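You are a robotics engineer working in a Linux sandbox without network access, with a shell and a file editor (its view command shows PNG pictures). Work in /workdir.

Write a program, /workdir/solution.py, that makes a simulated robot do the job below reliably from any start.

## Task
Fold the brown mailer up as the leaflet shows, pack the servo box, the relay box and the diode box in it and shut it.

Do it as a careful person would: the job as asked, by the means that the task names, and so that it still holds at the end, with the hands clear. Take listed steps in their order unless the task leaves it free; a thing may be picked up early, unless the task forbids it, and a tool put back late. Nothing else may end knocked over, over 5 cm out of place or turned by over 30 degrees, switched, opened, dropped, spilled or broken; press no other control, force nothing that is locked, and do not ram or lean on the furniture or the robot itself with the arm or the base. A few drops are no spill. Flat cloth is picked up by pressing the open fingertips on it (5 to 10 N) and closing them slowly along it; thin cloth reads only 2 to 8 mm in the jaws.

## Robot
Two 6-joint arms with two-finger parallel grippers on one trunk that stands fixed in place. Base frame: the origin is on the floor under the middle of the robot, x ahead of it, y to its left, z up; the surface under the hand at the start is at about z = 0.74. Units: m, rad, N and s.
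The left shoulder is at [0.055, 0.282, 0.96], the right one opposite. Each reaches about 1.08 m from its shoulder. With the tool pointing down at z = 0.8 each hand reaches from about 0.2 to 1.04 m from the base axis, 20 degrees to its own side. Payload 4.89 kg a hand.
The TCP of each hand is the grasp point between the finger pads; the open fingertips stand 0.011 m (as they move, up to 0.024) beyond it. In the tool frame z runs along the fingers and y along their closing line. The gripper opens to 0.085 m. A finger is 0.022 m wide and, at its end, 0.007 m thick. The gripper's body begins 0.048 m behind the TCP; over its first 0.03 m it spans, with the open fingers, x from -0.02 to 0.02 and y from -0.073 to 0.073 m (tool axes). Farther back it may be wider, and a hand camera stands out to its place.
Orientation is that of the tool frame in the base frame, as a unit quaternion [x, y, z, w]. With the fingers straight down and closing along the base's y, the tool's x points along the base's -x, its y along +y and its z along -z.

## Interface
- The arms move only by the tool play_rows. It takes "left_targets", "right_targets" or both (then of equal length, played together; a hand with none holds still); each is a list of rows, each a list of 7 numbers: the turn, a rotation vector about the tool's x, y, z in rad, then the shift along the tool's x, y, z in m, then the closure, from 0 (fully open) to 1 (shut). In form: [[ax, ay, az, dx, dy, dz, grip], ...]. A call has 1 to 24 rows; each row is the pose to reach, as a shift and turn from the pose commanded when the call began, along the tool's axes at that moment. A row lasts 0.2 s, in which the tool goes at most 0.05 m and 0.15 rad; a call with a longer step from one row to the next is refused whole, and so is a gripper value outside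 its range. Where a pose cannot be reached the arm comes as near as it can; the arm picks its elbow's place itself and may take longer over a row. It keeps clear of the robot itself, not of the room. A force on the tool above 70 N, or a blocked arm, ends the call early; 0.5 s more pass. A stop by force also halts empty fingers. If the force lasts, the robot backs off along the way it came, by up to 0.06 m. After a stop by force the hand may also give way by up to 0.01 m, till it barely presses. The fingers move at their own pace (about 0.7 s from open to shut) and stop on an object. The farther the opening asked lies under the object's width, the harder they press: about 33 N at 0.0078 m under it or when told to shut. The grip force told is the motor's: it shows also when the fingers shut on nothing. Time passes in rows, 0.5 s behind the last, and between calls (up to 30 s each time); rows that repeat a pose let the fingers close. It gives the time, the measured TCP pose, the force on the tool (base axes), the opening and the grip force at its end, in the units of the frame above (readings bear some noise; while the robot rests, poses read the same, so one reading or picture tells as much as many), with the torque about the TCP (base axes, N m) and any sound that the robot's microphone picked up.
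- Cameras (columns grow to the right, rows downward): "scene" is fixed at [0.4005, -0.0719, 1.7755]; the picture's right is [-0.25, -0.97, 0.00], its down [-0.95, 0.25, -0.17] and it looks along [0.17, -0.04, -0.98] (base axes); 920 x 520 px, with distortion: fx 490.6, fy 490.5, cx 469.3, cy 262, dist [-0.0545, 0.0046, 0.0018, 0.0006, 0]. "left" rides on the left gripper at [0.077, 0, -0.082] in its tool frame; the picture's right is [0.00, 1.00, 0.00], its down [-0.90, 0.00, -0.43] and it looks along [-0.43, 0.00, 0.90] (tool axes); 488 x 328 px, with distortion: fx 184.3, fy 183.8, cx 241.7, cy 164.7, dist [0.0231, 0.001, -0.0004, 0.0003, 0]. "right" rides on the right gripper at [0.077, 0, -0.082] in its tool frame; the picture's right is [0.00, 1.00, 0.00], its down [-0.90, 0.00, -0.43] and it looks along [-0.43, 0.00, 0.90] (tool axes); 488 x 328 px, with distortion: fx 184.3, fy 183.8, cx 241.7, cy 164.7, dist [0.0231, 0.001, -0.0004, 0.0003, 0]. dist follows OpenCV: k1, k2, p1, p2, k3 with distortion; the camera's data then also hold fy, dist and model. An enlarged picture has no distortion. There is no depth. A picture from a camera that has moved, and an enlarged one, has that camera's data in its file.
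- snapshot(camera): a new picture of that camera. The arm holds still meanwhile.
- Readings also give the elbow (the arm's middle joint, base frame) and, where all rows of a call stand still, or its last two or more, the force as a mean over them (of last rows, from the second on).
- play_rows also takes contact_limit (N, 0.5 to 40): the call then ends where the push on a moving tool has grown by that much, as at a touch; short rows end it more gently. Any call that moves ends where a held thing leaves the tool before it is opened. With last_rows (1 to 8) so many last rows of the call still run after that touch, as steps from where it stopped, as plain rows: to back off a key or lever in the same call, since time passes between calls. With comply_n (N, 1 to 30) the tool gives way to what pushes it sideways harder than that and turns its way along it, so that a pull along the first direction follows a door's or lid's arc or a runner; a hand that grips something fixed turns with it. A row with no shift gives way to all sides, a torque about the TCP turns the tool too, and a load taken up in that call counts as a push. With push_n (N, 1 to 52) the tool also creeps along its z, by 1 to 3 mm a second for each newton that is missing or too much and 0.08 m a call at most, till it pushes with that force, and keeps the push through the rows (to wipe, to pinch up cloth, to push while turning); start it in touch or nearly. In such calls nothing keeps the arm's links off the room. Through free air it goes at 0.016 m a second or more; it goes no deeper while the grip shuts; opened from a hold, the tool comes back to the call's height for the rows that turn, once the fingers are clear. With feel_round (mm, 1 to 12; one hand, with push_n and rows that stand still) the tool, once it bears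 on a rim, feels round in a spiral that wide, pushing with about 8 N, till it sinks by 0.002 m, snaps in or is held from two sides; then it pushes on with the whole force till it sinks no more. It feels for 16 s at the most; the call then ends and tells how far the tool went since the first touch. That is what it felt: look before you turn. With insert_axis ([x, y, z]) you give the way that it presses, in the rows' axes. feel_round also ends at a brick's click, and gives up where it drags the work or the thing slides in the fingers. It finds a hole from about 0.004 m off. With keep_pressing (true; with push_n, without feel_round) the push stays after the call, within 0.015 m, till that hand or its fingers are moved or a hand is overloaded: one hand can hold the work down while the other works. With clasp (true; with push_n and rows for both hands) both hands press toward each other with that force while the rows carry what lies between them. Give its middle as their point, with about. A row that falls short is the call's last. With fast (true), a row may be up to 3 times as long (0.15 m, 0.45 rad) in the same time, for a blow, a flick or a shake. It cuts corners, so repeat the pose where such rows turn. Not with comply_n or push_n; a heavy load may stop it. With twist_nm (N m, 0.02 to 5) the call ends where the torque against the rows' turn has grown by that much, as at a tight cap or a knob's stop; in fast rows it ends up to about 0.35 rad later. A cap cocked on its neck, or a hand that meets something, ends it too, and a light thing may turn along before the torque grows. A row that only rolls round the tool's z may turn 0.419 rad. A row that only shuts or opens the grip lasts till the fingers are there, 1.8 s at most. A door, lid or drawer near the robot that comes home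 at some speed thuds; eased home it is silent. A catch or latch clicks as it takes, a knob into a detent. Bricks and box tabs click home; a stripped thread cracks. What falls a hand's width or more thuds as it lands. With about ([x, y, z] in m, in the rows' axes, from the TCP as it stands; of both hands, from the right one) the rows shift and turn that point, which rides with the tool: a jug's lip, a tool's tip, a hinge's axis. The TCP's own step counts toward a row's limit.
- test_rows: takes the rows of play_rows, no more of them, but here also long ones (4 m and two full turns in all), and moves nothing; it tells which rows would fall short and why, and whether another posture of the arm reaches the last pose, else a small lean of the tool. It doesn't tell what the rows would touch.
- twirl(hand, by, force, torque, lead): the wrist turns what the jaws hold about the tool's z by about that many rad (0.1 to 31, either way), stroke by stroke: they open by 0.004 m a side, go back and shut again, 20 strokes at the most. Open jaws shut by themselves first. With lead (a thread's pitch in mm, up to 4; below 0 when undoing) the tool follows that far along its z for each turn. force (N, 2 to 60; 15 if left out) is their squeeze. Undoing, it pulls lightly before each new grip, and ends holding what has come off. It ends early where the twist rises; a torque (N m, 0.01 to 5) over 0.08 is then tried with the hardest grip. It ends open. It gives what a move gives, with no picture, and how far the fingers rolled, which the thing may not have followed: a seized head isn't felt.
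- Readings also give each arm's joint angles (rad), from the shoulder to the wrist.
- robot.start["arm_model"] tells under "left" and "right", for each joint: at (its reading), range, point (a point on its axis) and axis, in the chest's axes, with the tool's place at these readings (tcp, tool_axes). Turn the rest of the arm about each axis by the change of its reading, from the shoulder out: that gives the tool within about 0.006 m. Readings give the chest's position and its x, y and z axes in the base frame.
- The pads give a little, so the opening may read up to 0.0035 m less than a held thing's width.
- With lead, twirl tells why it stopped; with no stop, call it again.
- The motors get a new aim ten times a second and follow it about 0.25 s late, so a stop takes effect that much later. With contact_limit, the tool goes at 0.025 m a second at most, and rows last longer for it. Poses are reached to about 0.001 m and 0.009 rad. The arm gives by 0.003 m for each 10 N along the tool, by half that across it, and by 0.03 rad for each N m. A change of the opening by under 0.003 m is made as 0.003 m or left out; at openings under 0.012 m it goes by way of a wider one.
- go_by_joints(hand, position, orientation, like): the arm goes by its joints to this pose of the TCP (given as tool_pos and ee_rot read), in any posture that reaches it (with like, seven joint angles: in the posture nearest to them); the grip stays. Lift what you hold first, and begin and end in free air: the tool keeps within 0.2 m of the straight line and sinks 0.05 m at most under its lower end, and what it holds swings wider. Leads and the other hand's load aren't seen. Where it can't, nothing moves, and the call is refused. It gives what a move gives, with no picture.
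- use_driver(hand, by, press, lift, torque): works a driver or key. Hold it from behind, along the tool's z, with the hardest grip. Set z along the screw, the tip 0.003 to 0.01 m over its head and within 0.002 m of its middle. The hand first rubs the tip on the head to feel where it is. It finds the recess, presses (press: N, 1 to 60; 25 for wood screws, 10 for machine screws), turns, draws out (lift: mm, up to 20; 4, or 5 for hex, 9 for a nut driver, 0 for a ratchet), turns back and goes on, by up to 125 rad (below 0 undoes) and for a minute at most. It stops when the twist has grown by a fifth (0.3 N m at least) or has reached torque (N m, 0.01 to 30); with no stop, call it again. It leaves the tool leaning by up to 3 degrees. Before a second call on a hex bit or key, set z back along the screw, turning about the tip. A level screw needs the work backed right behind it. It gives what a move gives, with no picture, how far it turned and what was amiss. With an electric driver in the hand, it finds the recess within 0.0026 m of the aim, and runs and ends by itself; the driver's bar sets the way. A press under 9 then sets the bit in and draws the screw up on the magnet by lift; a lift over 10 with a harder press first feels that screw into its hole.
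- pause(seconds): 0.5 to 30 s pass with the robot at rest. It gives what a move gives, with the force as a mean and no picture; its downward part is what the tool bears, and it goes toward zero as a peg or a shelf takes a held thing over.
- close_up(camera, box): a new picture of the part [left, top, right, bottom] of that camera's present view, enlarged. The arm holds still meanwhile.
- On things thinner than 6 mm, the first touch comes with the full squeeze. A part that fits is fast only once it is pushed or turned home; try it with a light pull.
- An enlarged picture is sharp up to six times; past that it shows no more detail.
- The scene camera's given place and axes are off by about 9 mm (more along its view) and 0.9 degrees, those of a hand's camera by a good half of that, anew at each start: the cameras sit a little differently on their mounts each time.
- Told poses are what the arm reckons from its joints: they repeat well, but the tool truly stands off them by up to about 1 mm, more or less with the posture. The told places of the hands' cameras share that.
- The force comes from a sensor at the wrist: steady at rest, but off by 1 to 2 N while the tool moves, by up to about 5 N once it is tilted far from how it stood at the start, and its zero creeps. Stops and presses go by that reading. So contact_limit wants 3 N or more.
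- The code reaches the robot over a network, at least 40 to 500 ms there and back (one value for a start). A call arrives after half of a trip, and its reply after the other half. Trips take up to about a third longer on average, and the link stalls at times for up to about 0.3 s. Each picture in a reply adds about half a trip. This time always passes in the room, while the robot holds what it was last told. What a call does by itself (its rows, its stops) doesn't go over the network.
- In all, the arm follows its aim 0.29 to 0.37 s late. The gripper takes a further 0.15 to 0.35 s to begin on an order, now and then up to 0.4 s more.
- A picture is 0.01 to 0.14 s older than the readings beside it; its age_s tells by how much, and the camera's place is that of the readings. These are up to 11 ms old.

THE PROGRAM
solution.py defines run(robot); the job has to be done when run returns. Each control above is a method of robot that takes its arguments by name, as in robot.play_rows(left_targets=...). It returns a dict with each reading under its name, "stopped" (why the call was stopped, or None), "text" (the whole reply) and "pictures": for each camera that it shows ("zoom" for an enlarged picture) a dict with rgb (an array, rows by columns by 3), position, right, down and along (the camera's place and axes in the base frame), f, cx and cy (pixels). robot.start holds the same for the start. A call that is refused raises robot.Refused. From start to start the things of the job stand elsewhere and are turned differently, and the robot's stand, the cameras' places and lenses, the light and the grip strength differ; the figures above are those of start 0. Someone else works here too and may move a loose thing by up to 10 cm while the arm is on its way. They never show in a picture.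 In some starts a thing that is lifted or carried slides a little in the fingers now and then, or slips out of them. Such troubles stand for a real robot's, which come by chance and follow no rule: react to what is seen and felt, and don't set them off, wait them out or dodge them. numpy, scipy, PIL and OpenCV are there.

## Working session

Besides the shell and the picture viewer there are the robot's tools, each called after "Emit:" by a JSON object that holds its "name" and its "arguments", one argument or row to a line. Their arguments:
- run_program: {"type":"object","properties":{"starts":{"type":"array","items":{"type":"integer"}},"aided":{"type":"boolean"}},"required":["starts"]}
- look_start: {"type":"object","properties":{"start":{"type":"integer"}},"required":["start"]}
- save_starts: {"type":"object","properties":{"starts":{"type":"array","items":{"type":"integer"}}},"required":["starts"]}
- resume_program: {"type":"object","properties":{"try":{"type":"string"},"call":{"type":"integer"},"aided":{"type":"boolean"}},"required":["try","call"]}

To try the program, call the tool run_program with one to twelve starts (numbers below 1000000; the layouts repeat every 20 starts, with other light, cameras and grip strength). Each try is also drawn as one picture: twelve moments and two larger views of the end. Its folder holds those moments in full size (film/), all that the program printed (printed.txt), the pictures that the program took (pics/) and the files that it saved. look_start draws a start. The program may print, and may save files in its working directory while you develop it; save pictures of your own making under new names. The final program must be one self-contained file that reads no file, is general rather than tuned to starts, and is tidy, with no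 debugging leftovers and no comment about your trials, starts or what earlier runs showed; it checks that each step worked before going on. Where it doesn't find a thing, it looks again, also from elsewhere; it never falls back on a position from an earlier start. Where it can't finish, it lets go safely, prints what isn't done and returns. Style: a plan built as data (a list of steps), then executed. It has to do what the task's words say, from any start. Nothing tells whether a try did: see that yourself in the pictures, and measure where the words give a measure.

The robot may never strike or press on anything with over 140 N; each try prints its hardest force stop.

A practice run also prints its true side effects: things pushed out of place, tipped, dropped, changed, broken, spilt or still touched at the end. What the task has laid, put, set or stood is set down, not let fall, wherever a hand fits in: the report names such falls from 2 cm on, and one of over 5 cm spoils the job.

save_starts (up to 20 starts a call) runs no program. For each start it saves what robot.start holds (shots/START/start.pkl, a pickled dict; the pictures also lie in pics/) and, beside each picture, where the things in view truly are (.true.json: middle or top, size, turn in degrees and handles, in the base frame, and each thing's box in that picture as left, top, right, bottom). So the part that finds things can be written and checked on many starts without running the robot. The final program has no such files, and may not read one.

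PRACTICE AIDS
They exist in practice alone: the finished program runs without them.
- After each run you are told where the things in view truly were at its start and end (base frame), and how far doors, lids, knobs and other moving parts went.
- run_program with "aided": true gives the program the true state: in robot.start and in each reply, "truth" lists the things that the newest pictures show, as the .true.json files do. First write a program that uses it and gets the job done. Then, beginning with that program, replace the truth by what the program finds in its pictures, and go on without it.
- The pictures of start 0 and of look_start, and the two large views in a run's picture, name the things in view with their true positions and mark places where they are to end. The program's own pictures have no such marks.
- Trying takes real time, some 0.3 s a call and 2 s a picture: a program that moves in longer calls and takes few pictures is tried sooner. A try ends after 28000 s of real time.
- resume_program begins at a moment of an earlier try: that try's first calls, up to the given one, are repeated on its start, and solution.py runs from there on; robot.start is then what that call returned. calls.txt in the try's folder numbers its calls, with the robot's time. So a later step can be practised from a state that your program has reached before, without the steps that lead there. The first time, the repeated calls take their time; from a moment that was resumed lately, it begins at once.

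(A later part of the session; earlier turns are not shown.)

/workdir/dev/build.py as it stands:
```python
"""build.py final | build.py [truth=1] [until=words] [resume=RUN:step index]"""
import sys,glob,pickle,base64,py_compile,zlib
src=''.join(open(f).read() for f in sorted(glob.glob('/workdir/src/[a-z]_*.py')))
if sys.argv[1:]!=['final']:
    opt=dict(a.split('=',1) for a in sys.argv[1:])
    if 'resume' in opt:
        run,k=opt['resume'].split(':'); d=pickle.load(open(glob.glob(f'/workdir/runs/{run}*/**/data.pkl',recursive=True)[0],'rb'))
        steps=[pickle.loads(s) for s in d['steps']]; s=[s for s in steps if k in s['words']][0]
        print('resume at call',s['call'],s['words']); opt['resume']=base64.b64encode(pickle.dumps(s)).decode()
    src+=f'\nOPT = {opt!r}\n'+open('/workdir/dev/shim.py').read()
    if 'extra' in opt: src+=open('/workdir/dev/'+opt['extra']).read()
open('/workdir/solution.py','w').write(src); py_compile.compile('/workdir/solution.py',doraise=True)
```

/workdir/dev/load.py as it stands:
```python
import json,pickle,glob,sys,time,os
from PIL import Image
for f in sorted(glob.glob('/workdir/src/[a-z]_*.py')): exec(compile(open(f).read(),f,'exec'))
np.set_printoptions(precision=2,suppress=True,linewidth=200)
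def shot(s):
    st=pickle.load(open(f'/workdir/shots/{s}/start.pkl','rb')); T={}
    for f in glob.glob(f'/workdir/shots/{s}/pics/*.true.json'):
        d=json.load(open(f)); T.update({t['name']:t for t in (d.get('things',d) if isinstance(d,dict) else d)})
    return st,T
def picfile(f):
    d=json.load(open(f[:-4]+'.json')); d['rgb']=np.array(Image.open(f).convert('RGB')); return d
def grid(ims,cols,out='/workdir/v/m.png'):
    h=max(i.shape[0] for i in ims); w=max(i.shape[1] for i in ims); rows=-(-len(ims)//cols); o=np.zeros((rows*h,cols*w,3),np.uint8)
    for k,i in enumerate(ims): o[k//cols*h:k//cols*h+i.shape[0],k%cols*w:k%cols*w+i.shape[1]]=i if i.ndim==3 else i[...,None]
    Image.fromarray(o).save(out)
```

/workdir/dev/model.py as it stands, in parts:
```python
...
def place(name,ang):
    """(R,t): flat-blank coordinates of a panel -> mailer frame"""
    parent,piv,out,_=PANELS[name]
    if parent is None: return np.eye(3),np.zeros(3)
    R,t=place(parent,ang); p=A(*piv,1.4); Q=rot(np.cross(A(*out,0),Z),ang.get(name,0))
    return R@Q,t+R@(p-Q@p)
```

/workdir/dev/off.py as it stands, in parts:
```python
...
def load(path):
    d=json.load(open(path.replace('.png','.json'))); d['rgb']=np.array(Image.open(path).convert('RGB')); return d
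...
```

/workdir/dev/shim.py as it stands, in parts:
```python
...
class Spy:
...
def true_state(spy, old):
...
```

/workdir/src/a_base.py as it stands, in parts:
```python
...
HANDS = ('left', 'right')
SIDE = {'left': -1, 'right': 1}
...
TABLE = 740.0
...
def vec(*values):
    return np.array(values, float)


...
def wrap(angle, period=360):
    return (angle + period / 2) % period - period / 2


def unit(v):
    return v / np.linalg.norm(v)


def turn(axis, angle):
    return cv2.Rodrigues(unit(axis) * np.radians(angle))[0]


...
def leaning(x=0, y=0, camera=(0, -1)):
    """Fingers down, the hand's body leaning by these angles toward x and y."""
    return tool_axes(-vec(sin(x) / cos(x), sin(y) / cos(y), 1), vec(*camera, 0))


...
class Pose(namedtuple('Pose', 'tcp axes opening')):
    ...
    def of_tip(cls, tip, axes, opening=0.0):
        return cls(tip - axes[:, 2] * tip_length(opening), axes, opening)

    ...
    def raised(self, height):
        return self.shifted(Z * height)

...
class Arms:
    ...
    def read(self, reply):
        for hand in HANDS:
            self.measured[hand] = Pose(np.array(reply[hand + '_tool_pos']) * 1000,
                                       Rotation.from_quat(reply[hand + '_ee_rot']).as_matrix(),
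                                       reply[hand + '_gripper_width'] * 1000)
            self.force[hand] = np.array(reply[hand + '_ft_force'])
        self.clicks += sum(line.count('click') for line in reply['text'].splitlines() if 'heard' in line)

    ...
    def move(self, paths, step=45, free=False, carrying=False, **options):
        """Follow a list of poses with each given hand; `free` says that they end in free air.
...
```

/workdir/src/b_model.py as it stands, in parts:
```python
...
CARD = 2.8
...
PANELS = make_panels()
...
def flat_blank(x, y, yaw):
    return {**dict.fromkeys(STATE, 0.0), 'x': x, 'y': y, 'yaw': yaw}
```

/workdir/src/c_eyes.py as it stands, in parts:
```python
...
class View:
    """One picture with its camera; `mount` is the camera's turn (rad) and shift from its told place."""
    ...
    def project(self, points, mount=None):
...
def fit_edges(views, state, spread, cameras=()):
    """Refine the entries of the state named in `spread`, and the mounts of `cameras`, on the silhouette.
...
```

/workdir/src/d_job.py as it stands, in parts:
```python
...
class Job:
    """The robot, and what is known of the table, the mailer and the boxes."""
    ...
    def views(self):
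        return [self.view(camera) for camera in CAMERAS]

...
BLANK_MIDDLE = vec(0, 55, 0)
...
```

```bash
cd /workdir; cat > dev/x1.py <<'E'

def trial(job, swing, shift, force, step, mode, opening=0):
    start = job.origin + job.axes @ BLANK_MIDDLE; y0 = job.state['yaw']
    def where(point, part):
        return start + vec(*shift, 0) * part + turn(Z, y0 + swing * part) @ (vec(*point, 0) - BLANK_MIDDLE)
    pts = max(product(((0,-60),(0,190),(130,0),(-130,0),(60,170),(-60,170)), repeat=2), key=lambda pq: min(min((where(pq[0], f) - where(pq[1], f))[1], 260) for f in (0, .5, 1)) - .3 * np.linalg.norm(np.mean(pq, 0) - (0, 55)))
    points = dict(zip(HANDS, pts)); height = dict.fromkeys(HANDS, CARD)
    def axes(hand):
        d = unit(where(points[hand], 1) - where(points[hand], 0))
        if mode == 'old': return leaning(0, -12 * SIDE[hand], (-1, 0))
        if mode == 'flat': return leaning(0, 0, (-1, 0))
        if mode == 'drag': return leaning(15 * d[0], 15 * d[1] - 4 * SIDE[hand], (-1, 0))
        if mode == 'push': return leaning(-12 * d[0], -12 * d[1] - 4 * SIDE[hand], (-1, 0))
        if mode == 'face': return leaning(0, -30 * SIDE[hand], (-1, 0))
    def through(*st):
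        return {h: [Pose.of_tip(where(points[h], p) + Z * (height[h] + l + abs(axes(h)[2, :2]) @ (11, 7 + opening / 2)), axes(h), opening) for p, l in st] for h in HANDS}
    job.arms.move(through((0, 100), (0, 8)), free=True); idle = dict(job.arms.force)
    for h in HANDS: height[h] -= .4 * force
    for _ in range(3):
        job.arms.move(through((0, 0), (0, 0)), step=5)
        lack = {h: force - (job.arms.force[h] - idle[h])[2] for h in HANDS}
        if max(map(abs, lack.values())) < 1.5: break
        for h in HANDS: height[h] -= .42 * lack[h]
    note = ''
    try:
        job.arms.move(through(*((p, 0) for p in np.linspace(0, 1, 5))), step=step); note = f"{job.arms.force['left']} {job.arms.force['right']}"
    except Trouble as e: note = str(e)[:60]
    job.arms.move({h: [job.arms.aim[h].raised(130)] for h in HANDS}, free=True)
    job.views(); job.state = true_state(job.robot, job.state)[0]
    print(mode, force, step, opening, pts, 'turn %.2f' % (wrap(job.state['yaw'] - y0) / swing), 'mid', (job.origin + job.axes @ BLANK_MIDDLE - start)[:2], 'of', np.array(shift), note)

def run(robot):
    spy = Spy(robot, 48); job = Job(spy); spy.job = job; job.state = flat_blank(499.7, 3, 59.6)
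    for force, step, mode, op in ((6, 20, 'old', 0), (15, 20, 'old', 0), (6, 6, 'old', 0), (3, 20, 'old', 0), (6, 20, 'drag', 0), (6, 20, 'flat', 0), (6, 20, 'face', 0), (6, 20, 'push', 0), (15, 8, 'drag', 0), (25, 15, 'drag', 0), (8, 15, 'flat', 50), (6, 40, 'drag', 0)):
        mid = (job.origin + job.axes @ BLANK_MIDDLE)[:2]
        trial(job, -35, np.clip(vec(520, 0) - mid, -30, 30), force, step, mode, op)
E
python3 dev/build.py extra=x1.py
```

```text
(no output)
```

Emit:
{"name": "resume_program", "arguments": {
  "try": "034_start0",
  "call": 48,
  "aided": true
}}

```text
start 0: the program ran to its end; ended at 211 s after 100 calls; force stops 1, the hardest at 70 N; side effects: none; picture: runs/035_start0/film.png
truly, at the start (base frame, m): brown mailer middle [0.5, 0.003, 0.741], turned 60.0 degrees; servo box middle [0.686, 0.195, 0.75], turned -132.0 degrees; brown mailer inside top [0.496, 0.005, 0.743], turned 60.0 degrees; relay box middle [0.629, -0.172, 0.75], turned -85.0 degrees; diode box middle [0.833, -0.203, 0.75], turned -136.0 degrees; brown mailer right inner wall middle [0.592, 0.16, 0.741], turned to 0.0 degrees (shut 90.0, open 0.0); brown mailer right wall top middle [0.576, 0.132, 0.741], turned to 0.0 degrees (shut 90.0, open 0.0); brown mailer right outer wall middle [0.559, 0.104, 0.741], turned to -0.0 degrees (shut 90.0, open 0.0); brown mailer right back ear middle [0.484, 0.138, 0.741], turned to 0.0 degrees (shut 90.0, open 0.0); brown mailer right lid wing middle [0.407, 0.171, 0.741], turned to 0.0 degrees (shut 90.0, open 0.0); brown mailer right front ear middle [0.625, 0.055, 0.741], turned to -0.0 degrees (shut 90.0, open 0.0); brown mailer back wall middle [0.428, 0.045, 0.741], turned to -0.0 degrees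 (shut 90.0, open 0.0); mailer leaflet middle [0.902, 0.082, 0.873], turned -80.0 degrees; brown mailer lid middle [0.358, 0.086, 0.741], turned to -0.0 degrees (shut 90.0, open 0.0); brown mailer front wall middle [0.571, -0.039, 0.741], turned to 0.0 degrees (shut 90.0, open 0.0); brown mailer left front ear middle [0.515, -0.132, 0.741], turned to -0.0 degrees (shut 90.0, open 0.0)
truly, at the end (base frame, m): brown mailer middle [0.488, 0.028, 0.742], turned -130.0 degrees; servo box middle [0.346, -0.424, 0.75], turned -90.0 degrees; brown mailer inside top [0.491, 0.025, 0.743], turned -130.0 degrees; relay box middle [0.453, -0.369, 0.75], turned -90.0 degrees; brown mailer left wall top middle [0.584, 0.143, 0.742], turned to 0.3 degrees (shut 90.0, open 0.0); brown mailer right lid wing middle [0.552, -0.153, 0.742], turned to -0.0 degrees (shut 90.0, open 0.0); brown mailer left outer wall middle [0.563, 0.118, 0.742], turned to -0.0 degrees (shut 90.0, open 0.0); brown mailer left inner wall middle [0.604, 0.167, 0.742], turned to 0.0 degrees (shut 90.0, open 0.0); brown mailer right back ear middle [0.481, -0.108, 0.742], turned to 0.5 degrees (shut 90.0, open 0.0); brown mailer left back ear middle [0.62, 0.059, 0.742], turned to 0.4 degrees (shut 90.0, open 0.0); brown mailer lid middle [0.614, -0.078, 0.742], turned to 0.0 degrees (shut 90.0, open 0.0); brown mailer back wall middle [0.552, -0.026, 0.742], turned to 0.0 degrees (shut 90.0, open 0.0); brown mailer left front ear middle [0.495, 0.163, 0.742], turned to 0.1 degrees (shut 90.0, open 0.0); brown mailer right outer wall middle [0.413, -0.063, 0.741], turned to 0.0 degrees (shut 90.0, open 0.0); brown mailer tuck flap middle [0.674, -0.127, 0.742], turned to 0.7 degrees (shut 90.0, open 0.0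); brown mailer left lid wing middle [0.678, -0.002, 0.742], turned to 0.7 degrees (shut 90.0, open 0.0)
truly, parts that move: brown mailer right inner wall turns from 90 (shut) to 0 (open) degrees: 0 at the start, 0 to 0.4 on the way, 0.4 at the end; brown mailer right wall top turns from 90 (shut) to 0 (open) degrees: 0 at the start, 0 to 1.3 on the way, 0.4 at the end; brown mailer right outer wall turns from 90 (shut) to 0 (open) degrees: -0 at the start, -0.1 to 0.2 on the way, 0 at the end; brown mailer right back ear turns from 90 (shut) to 0 (open) degrees: 0 at the start, 0 to 0.5 on the way, 0.5 at the end; brown mailer right lid wing turns from 90 (shut) to 0 (open) degrees: 0 at the start, -0.1 to 0.4 on the way, -0 at the end; brown mailer right front ear turns from 90 (shut) to 0 (open) degrees: -0 at the start, -0 to 0.4 on the way, 0 at the end; brown mailer back wall turns from 90 (shut) to 0 (open) degrees: -0 at the start, -0.1 to -0 on the way, 0 at the end; brown mailer lid turns from 90 (shut) to 0 (open) degrees: -0 at the start, -0 to 0.4 on the way, 0 at the end
old 6 20 0 ((60, 170), (-130, 0)) turn 0.42 mid [ 3.4 -8.9] of [ 30. -30.] [-3.3  1.4  5.8] [ 3.1 -1.   6.7]
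old 15 20 0 ((60, 170), (0, -60)) turn 0.23 mid [  9.5 -12.1] of [ 30.  -21.9] stopped in row 7 (left hand): the force on the tool passed i
old 6 6 0 ((60, 170), (0, -60)) turn 0.50 mid [ 17.1 -11.8] of [30.  -9.8] [-3.7  2.   6.1] [3.4 1.2 6.6]
old 3 20 0 ((0, 190), (0, -60)) turn 0.23 mid [0.2 2.3] of [30.  2.] [-2.1  1.4  2.6] [ 2.5 -0.6  4.7]
drag 6 20 0 ((0, 190), (0, -60)) turn 0.36 mid [12.5  3.8] of [30.  -0.3] [-4.5 -0.7  7.7] [ 2.4 -1.5  5.1]
flat 6 20 0 ((-60, 170), (0, -60)) turn 0.23 mid [3.2 5.5] of [24.9 -4.1] [-3.  -0.1  8. ] [ 2.6 -1.1  4.9]
face 6 20 0 ((-60, 170), (0, -60)) turn 0.40 mid [11.3 -1. ] of [21.7 -9.6] [-3.2  3.8  4.7] [ 2.2 -2.   6.5]
push 6 20 0 ((-60, 170), (130, 0)) turn 0.60 mid [ 12.  -14.7] of [10.4 -8.6] [-3.7  2.7  7.9] [2.4 0.9 6.3]
drag 15 8 0 ((-60, 170), (130, 0)) turn 0.66 mid [3.1 0.5] of [-1.5  6.1] [-6.6  3.6 15.1] [ 8.6 -1.7 17.5]
drag 25 15 0 ((-130, 0), (130, 0)) turn 0.72 mid [-1.5  5.2] of [-4.7  5.7] [-7.9 -7.4 21.5] [10.4 -5.  25.2]
flat 8 15 50 ((-130, 0), (130, 0)) turn 0.51 mid [ 3.3 -0.1] of [-3.2  0.4] [-3.5  0.6  9.5] [ 3.7 -4.   9.4]
drag 6 40 0 ((-130, 0), (60, 170)) turn 0.56 mid [ 3.4 -6.9] of [-6.5  0.6] [-3.7  1.   8.1] [3.8 0.5 5.1]
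```

```bash
cd /workdir; ls runs/002_start13/pics runs/005_start3/pics | head -60; cat > /tmp/q.py <<'E'
exec(open('/workdir/dev/load.py').read())
st,T=shot(13); m=T['brown mailer']; state=flat_blank(m['centre'][0]*1000,m['centre'][1]*1000,m['yaw'])
mount=np.zeros(6); fs=sorted(glob.glob('/workdir/runs/002_start13/pics/*.png')); V=[View('right',picfile(f),mount) for f in fs if 'right' in f or 'zoom' in f]
for v in V: print(v.place.round(),v.focal,v.hue.shape)
E
python3 /tmp/q.py
```

```text
runs/002_start13/pics:
000_left.json
000_left.png
000_right.json
000_right.png
000_scene.json
000_scene.png
001_zoom.json
001_zoom.png
002_zoom.json
002_zoom.png
003_zoom.json
003_zoom.png
004_zoom.json
004_zoom.png
005_zoom.json
005_zoom.png
006_zoom.json
006_zoom.png

runs/005_start3/pics:
000_left.json
000_left.png
000_right.json
000_right.png
000_scene.json
000_scene.png
005_left.json
005_left.png
006_zoom.json
006_zoom.png
009_left.json
009_left.png
011_zoom.json
011_zoom.png
014_left.json
014_left.png
015_zoom.json
015_zoom.png
016_zoom.json
016_zoom.png
021_left.json
021_left.png
022_zoom.json
022_zoom.png
023_zoom.json
023_zoom.png
[ 443. -339. 1054.] [184.3 183.8] (328, 488)
[ 492.  -58. 1740.] [1495.7 1495.7] (518, 920)
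[ 492.  -58. 1740.] [3137.3 3137.3] (518, 920)
[ 492.  -58. 1740.] [3200.4 3200.4] (518, 920)
[ 492.  -58. 1740.] [2690.8 2690.8] (518, 920)
[ 492.  -58. 1740.] [2732. 2732.] (518, 920)
[ 492.  -58. 1740.] [1047.2 1047.2] (518, 920)
```

```bash
cd /workdir; ls runs/004_start3/pics/*.png runs/003_start8/pics/*.png; cat > /tmp/q.py <<'E'
exec(open('/workdir/dev/load.py').read())
st,T=shot(3); m=T['brown mailer']; state=flat_blank(m['centre'][0]*1000,m['centre'][1]*1000,m['yaw'])
fs=[f for f in sorted(glob.glob('/workdir/runs/004_start3/pics/*.png')) if 'zoom' in f or ('right' in f and '000' not in f)]
mount=np.zeros(6); V=[View('right',picfile(f),mount) for f in fs]
for v in V: print(v.place.round(),v.focal,v.hue.shape)
state,n=fit_edges([v for v in V if v.focal[0]<200],state,dict(x=1,y=1,yaw=.5),('right',)); print(n,mount)
S=4; g=np.stack([*np.meshgrid(np.arange(-10,225,1/S),np.arange(280,-125,-1/S))],-1); P=np.dstack([g,np.full(g.shape[:2],2.8)])@turn(Z,state['yaw']).T+(state['x'],state['y'],TABLE)
ims=[]
for v in [v for v in V if v.focal[0]>200][:3]:
    im=np.clip(cv2.remap(v.rgb,v.project(P).astype(np.float32),None,1)*170,0,255).astype(np.uint8)
    for p in PANELS.values(): cv2.polylines(im,[np.round(np.c_[(p.outline[:,0]+10)*S,(280-p.outline[:,1])*S]).astype(np.int32)],True,(255,0,0),1)
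    ims.append(im)
ims=[ims[0],np.vstack([ims[2][:(280-100)*S],ims[1][(280-100)*S:]])]
grid(ims,2)
E
python3 /tmp/q.py
```

```text
runs/003_start8/pics/000_left.png
runs/003_start8/pics/000_right.png
runs/003_start8/pics/000_scene.png
runs/003_start8/pics/003_right.png
runs/003_start8/pics/004_zoom.png
runs/003_start8/pics/007_right.png
runs/003_start8/pics/008_zoom.png
runs/003_start8/pics/011_right.png
runs/003_start8/pics/012_zoom.png
runs/004_start3/pics/000_left.png
runs/004_start3/pics/000_right.png
runs/004_start3/pics/000_scene.png
runs/004_start3/pics/029_left.png
runs/004_start3/pics/030_right.png
runs/004_start3/pics/031_scene.png
[ 380. -107.  866.] [184.3 183.8] (328, 488)
42 [-0.01 -0.   -0.   -0.96  4.75  4.48]Traceback (most recent call last):
  File "/tmp/q.py", line 13, in <module>
    ims=[ims[0],np.vstack([ims[2][:(280-100)*S],ims[1][(280-100)*S:]])]
         ~~~^^^
IndexError: list index out of range
```

View /workdir/v/m.png

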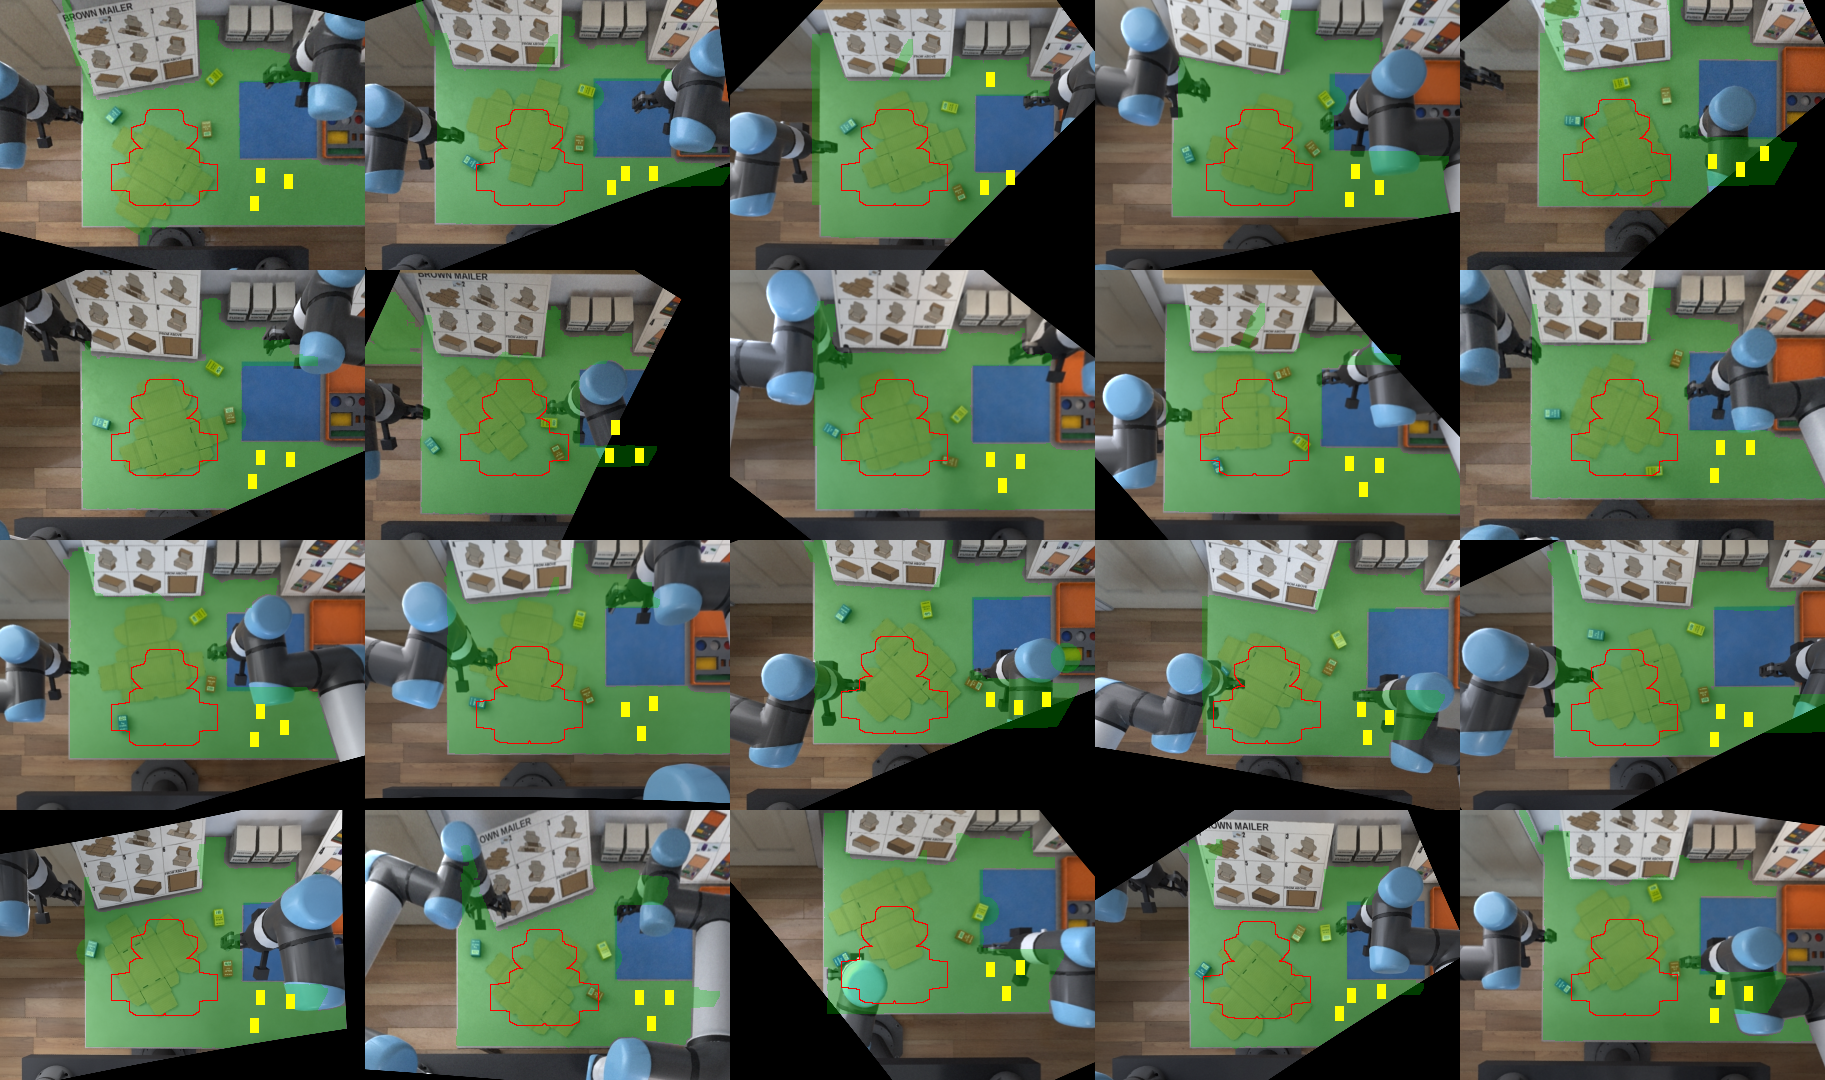

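```bash
cd /workdir; sed -i 's/shot(3)/shot(8)/; s/004_start3/003_start8/' /tmp/q.py; python3 /tmp/q.py
```

```text
[ 624.   16. 1093.] [184.3 183.8] (328, 488)
[ 624.   16. 1093.] [295.7 295.7] (327, 488)
[565. -23. 940.] [184.3 183.8] (328, 488)
[565. -23. 940.] [295.7 295.7] (327, 488)
[711.  22. 938.] [184.3 183.8] (328, 488)
[711.  22. 939.] [295.7 295.7] (327, 488)
555 [-0.01 -0.01  0.    1.32 -0.18  5.08]
```

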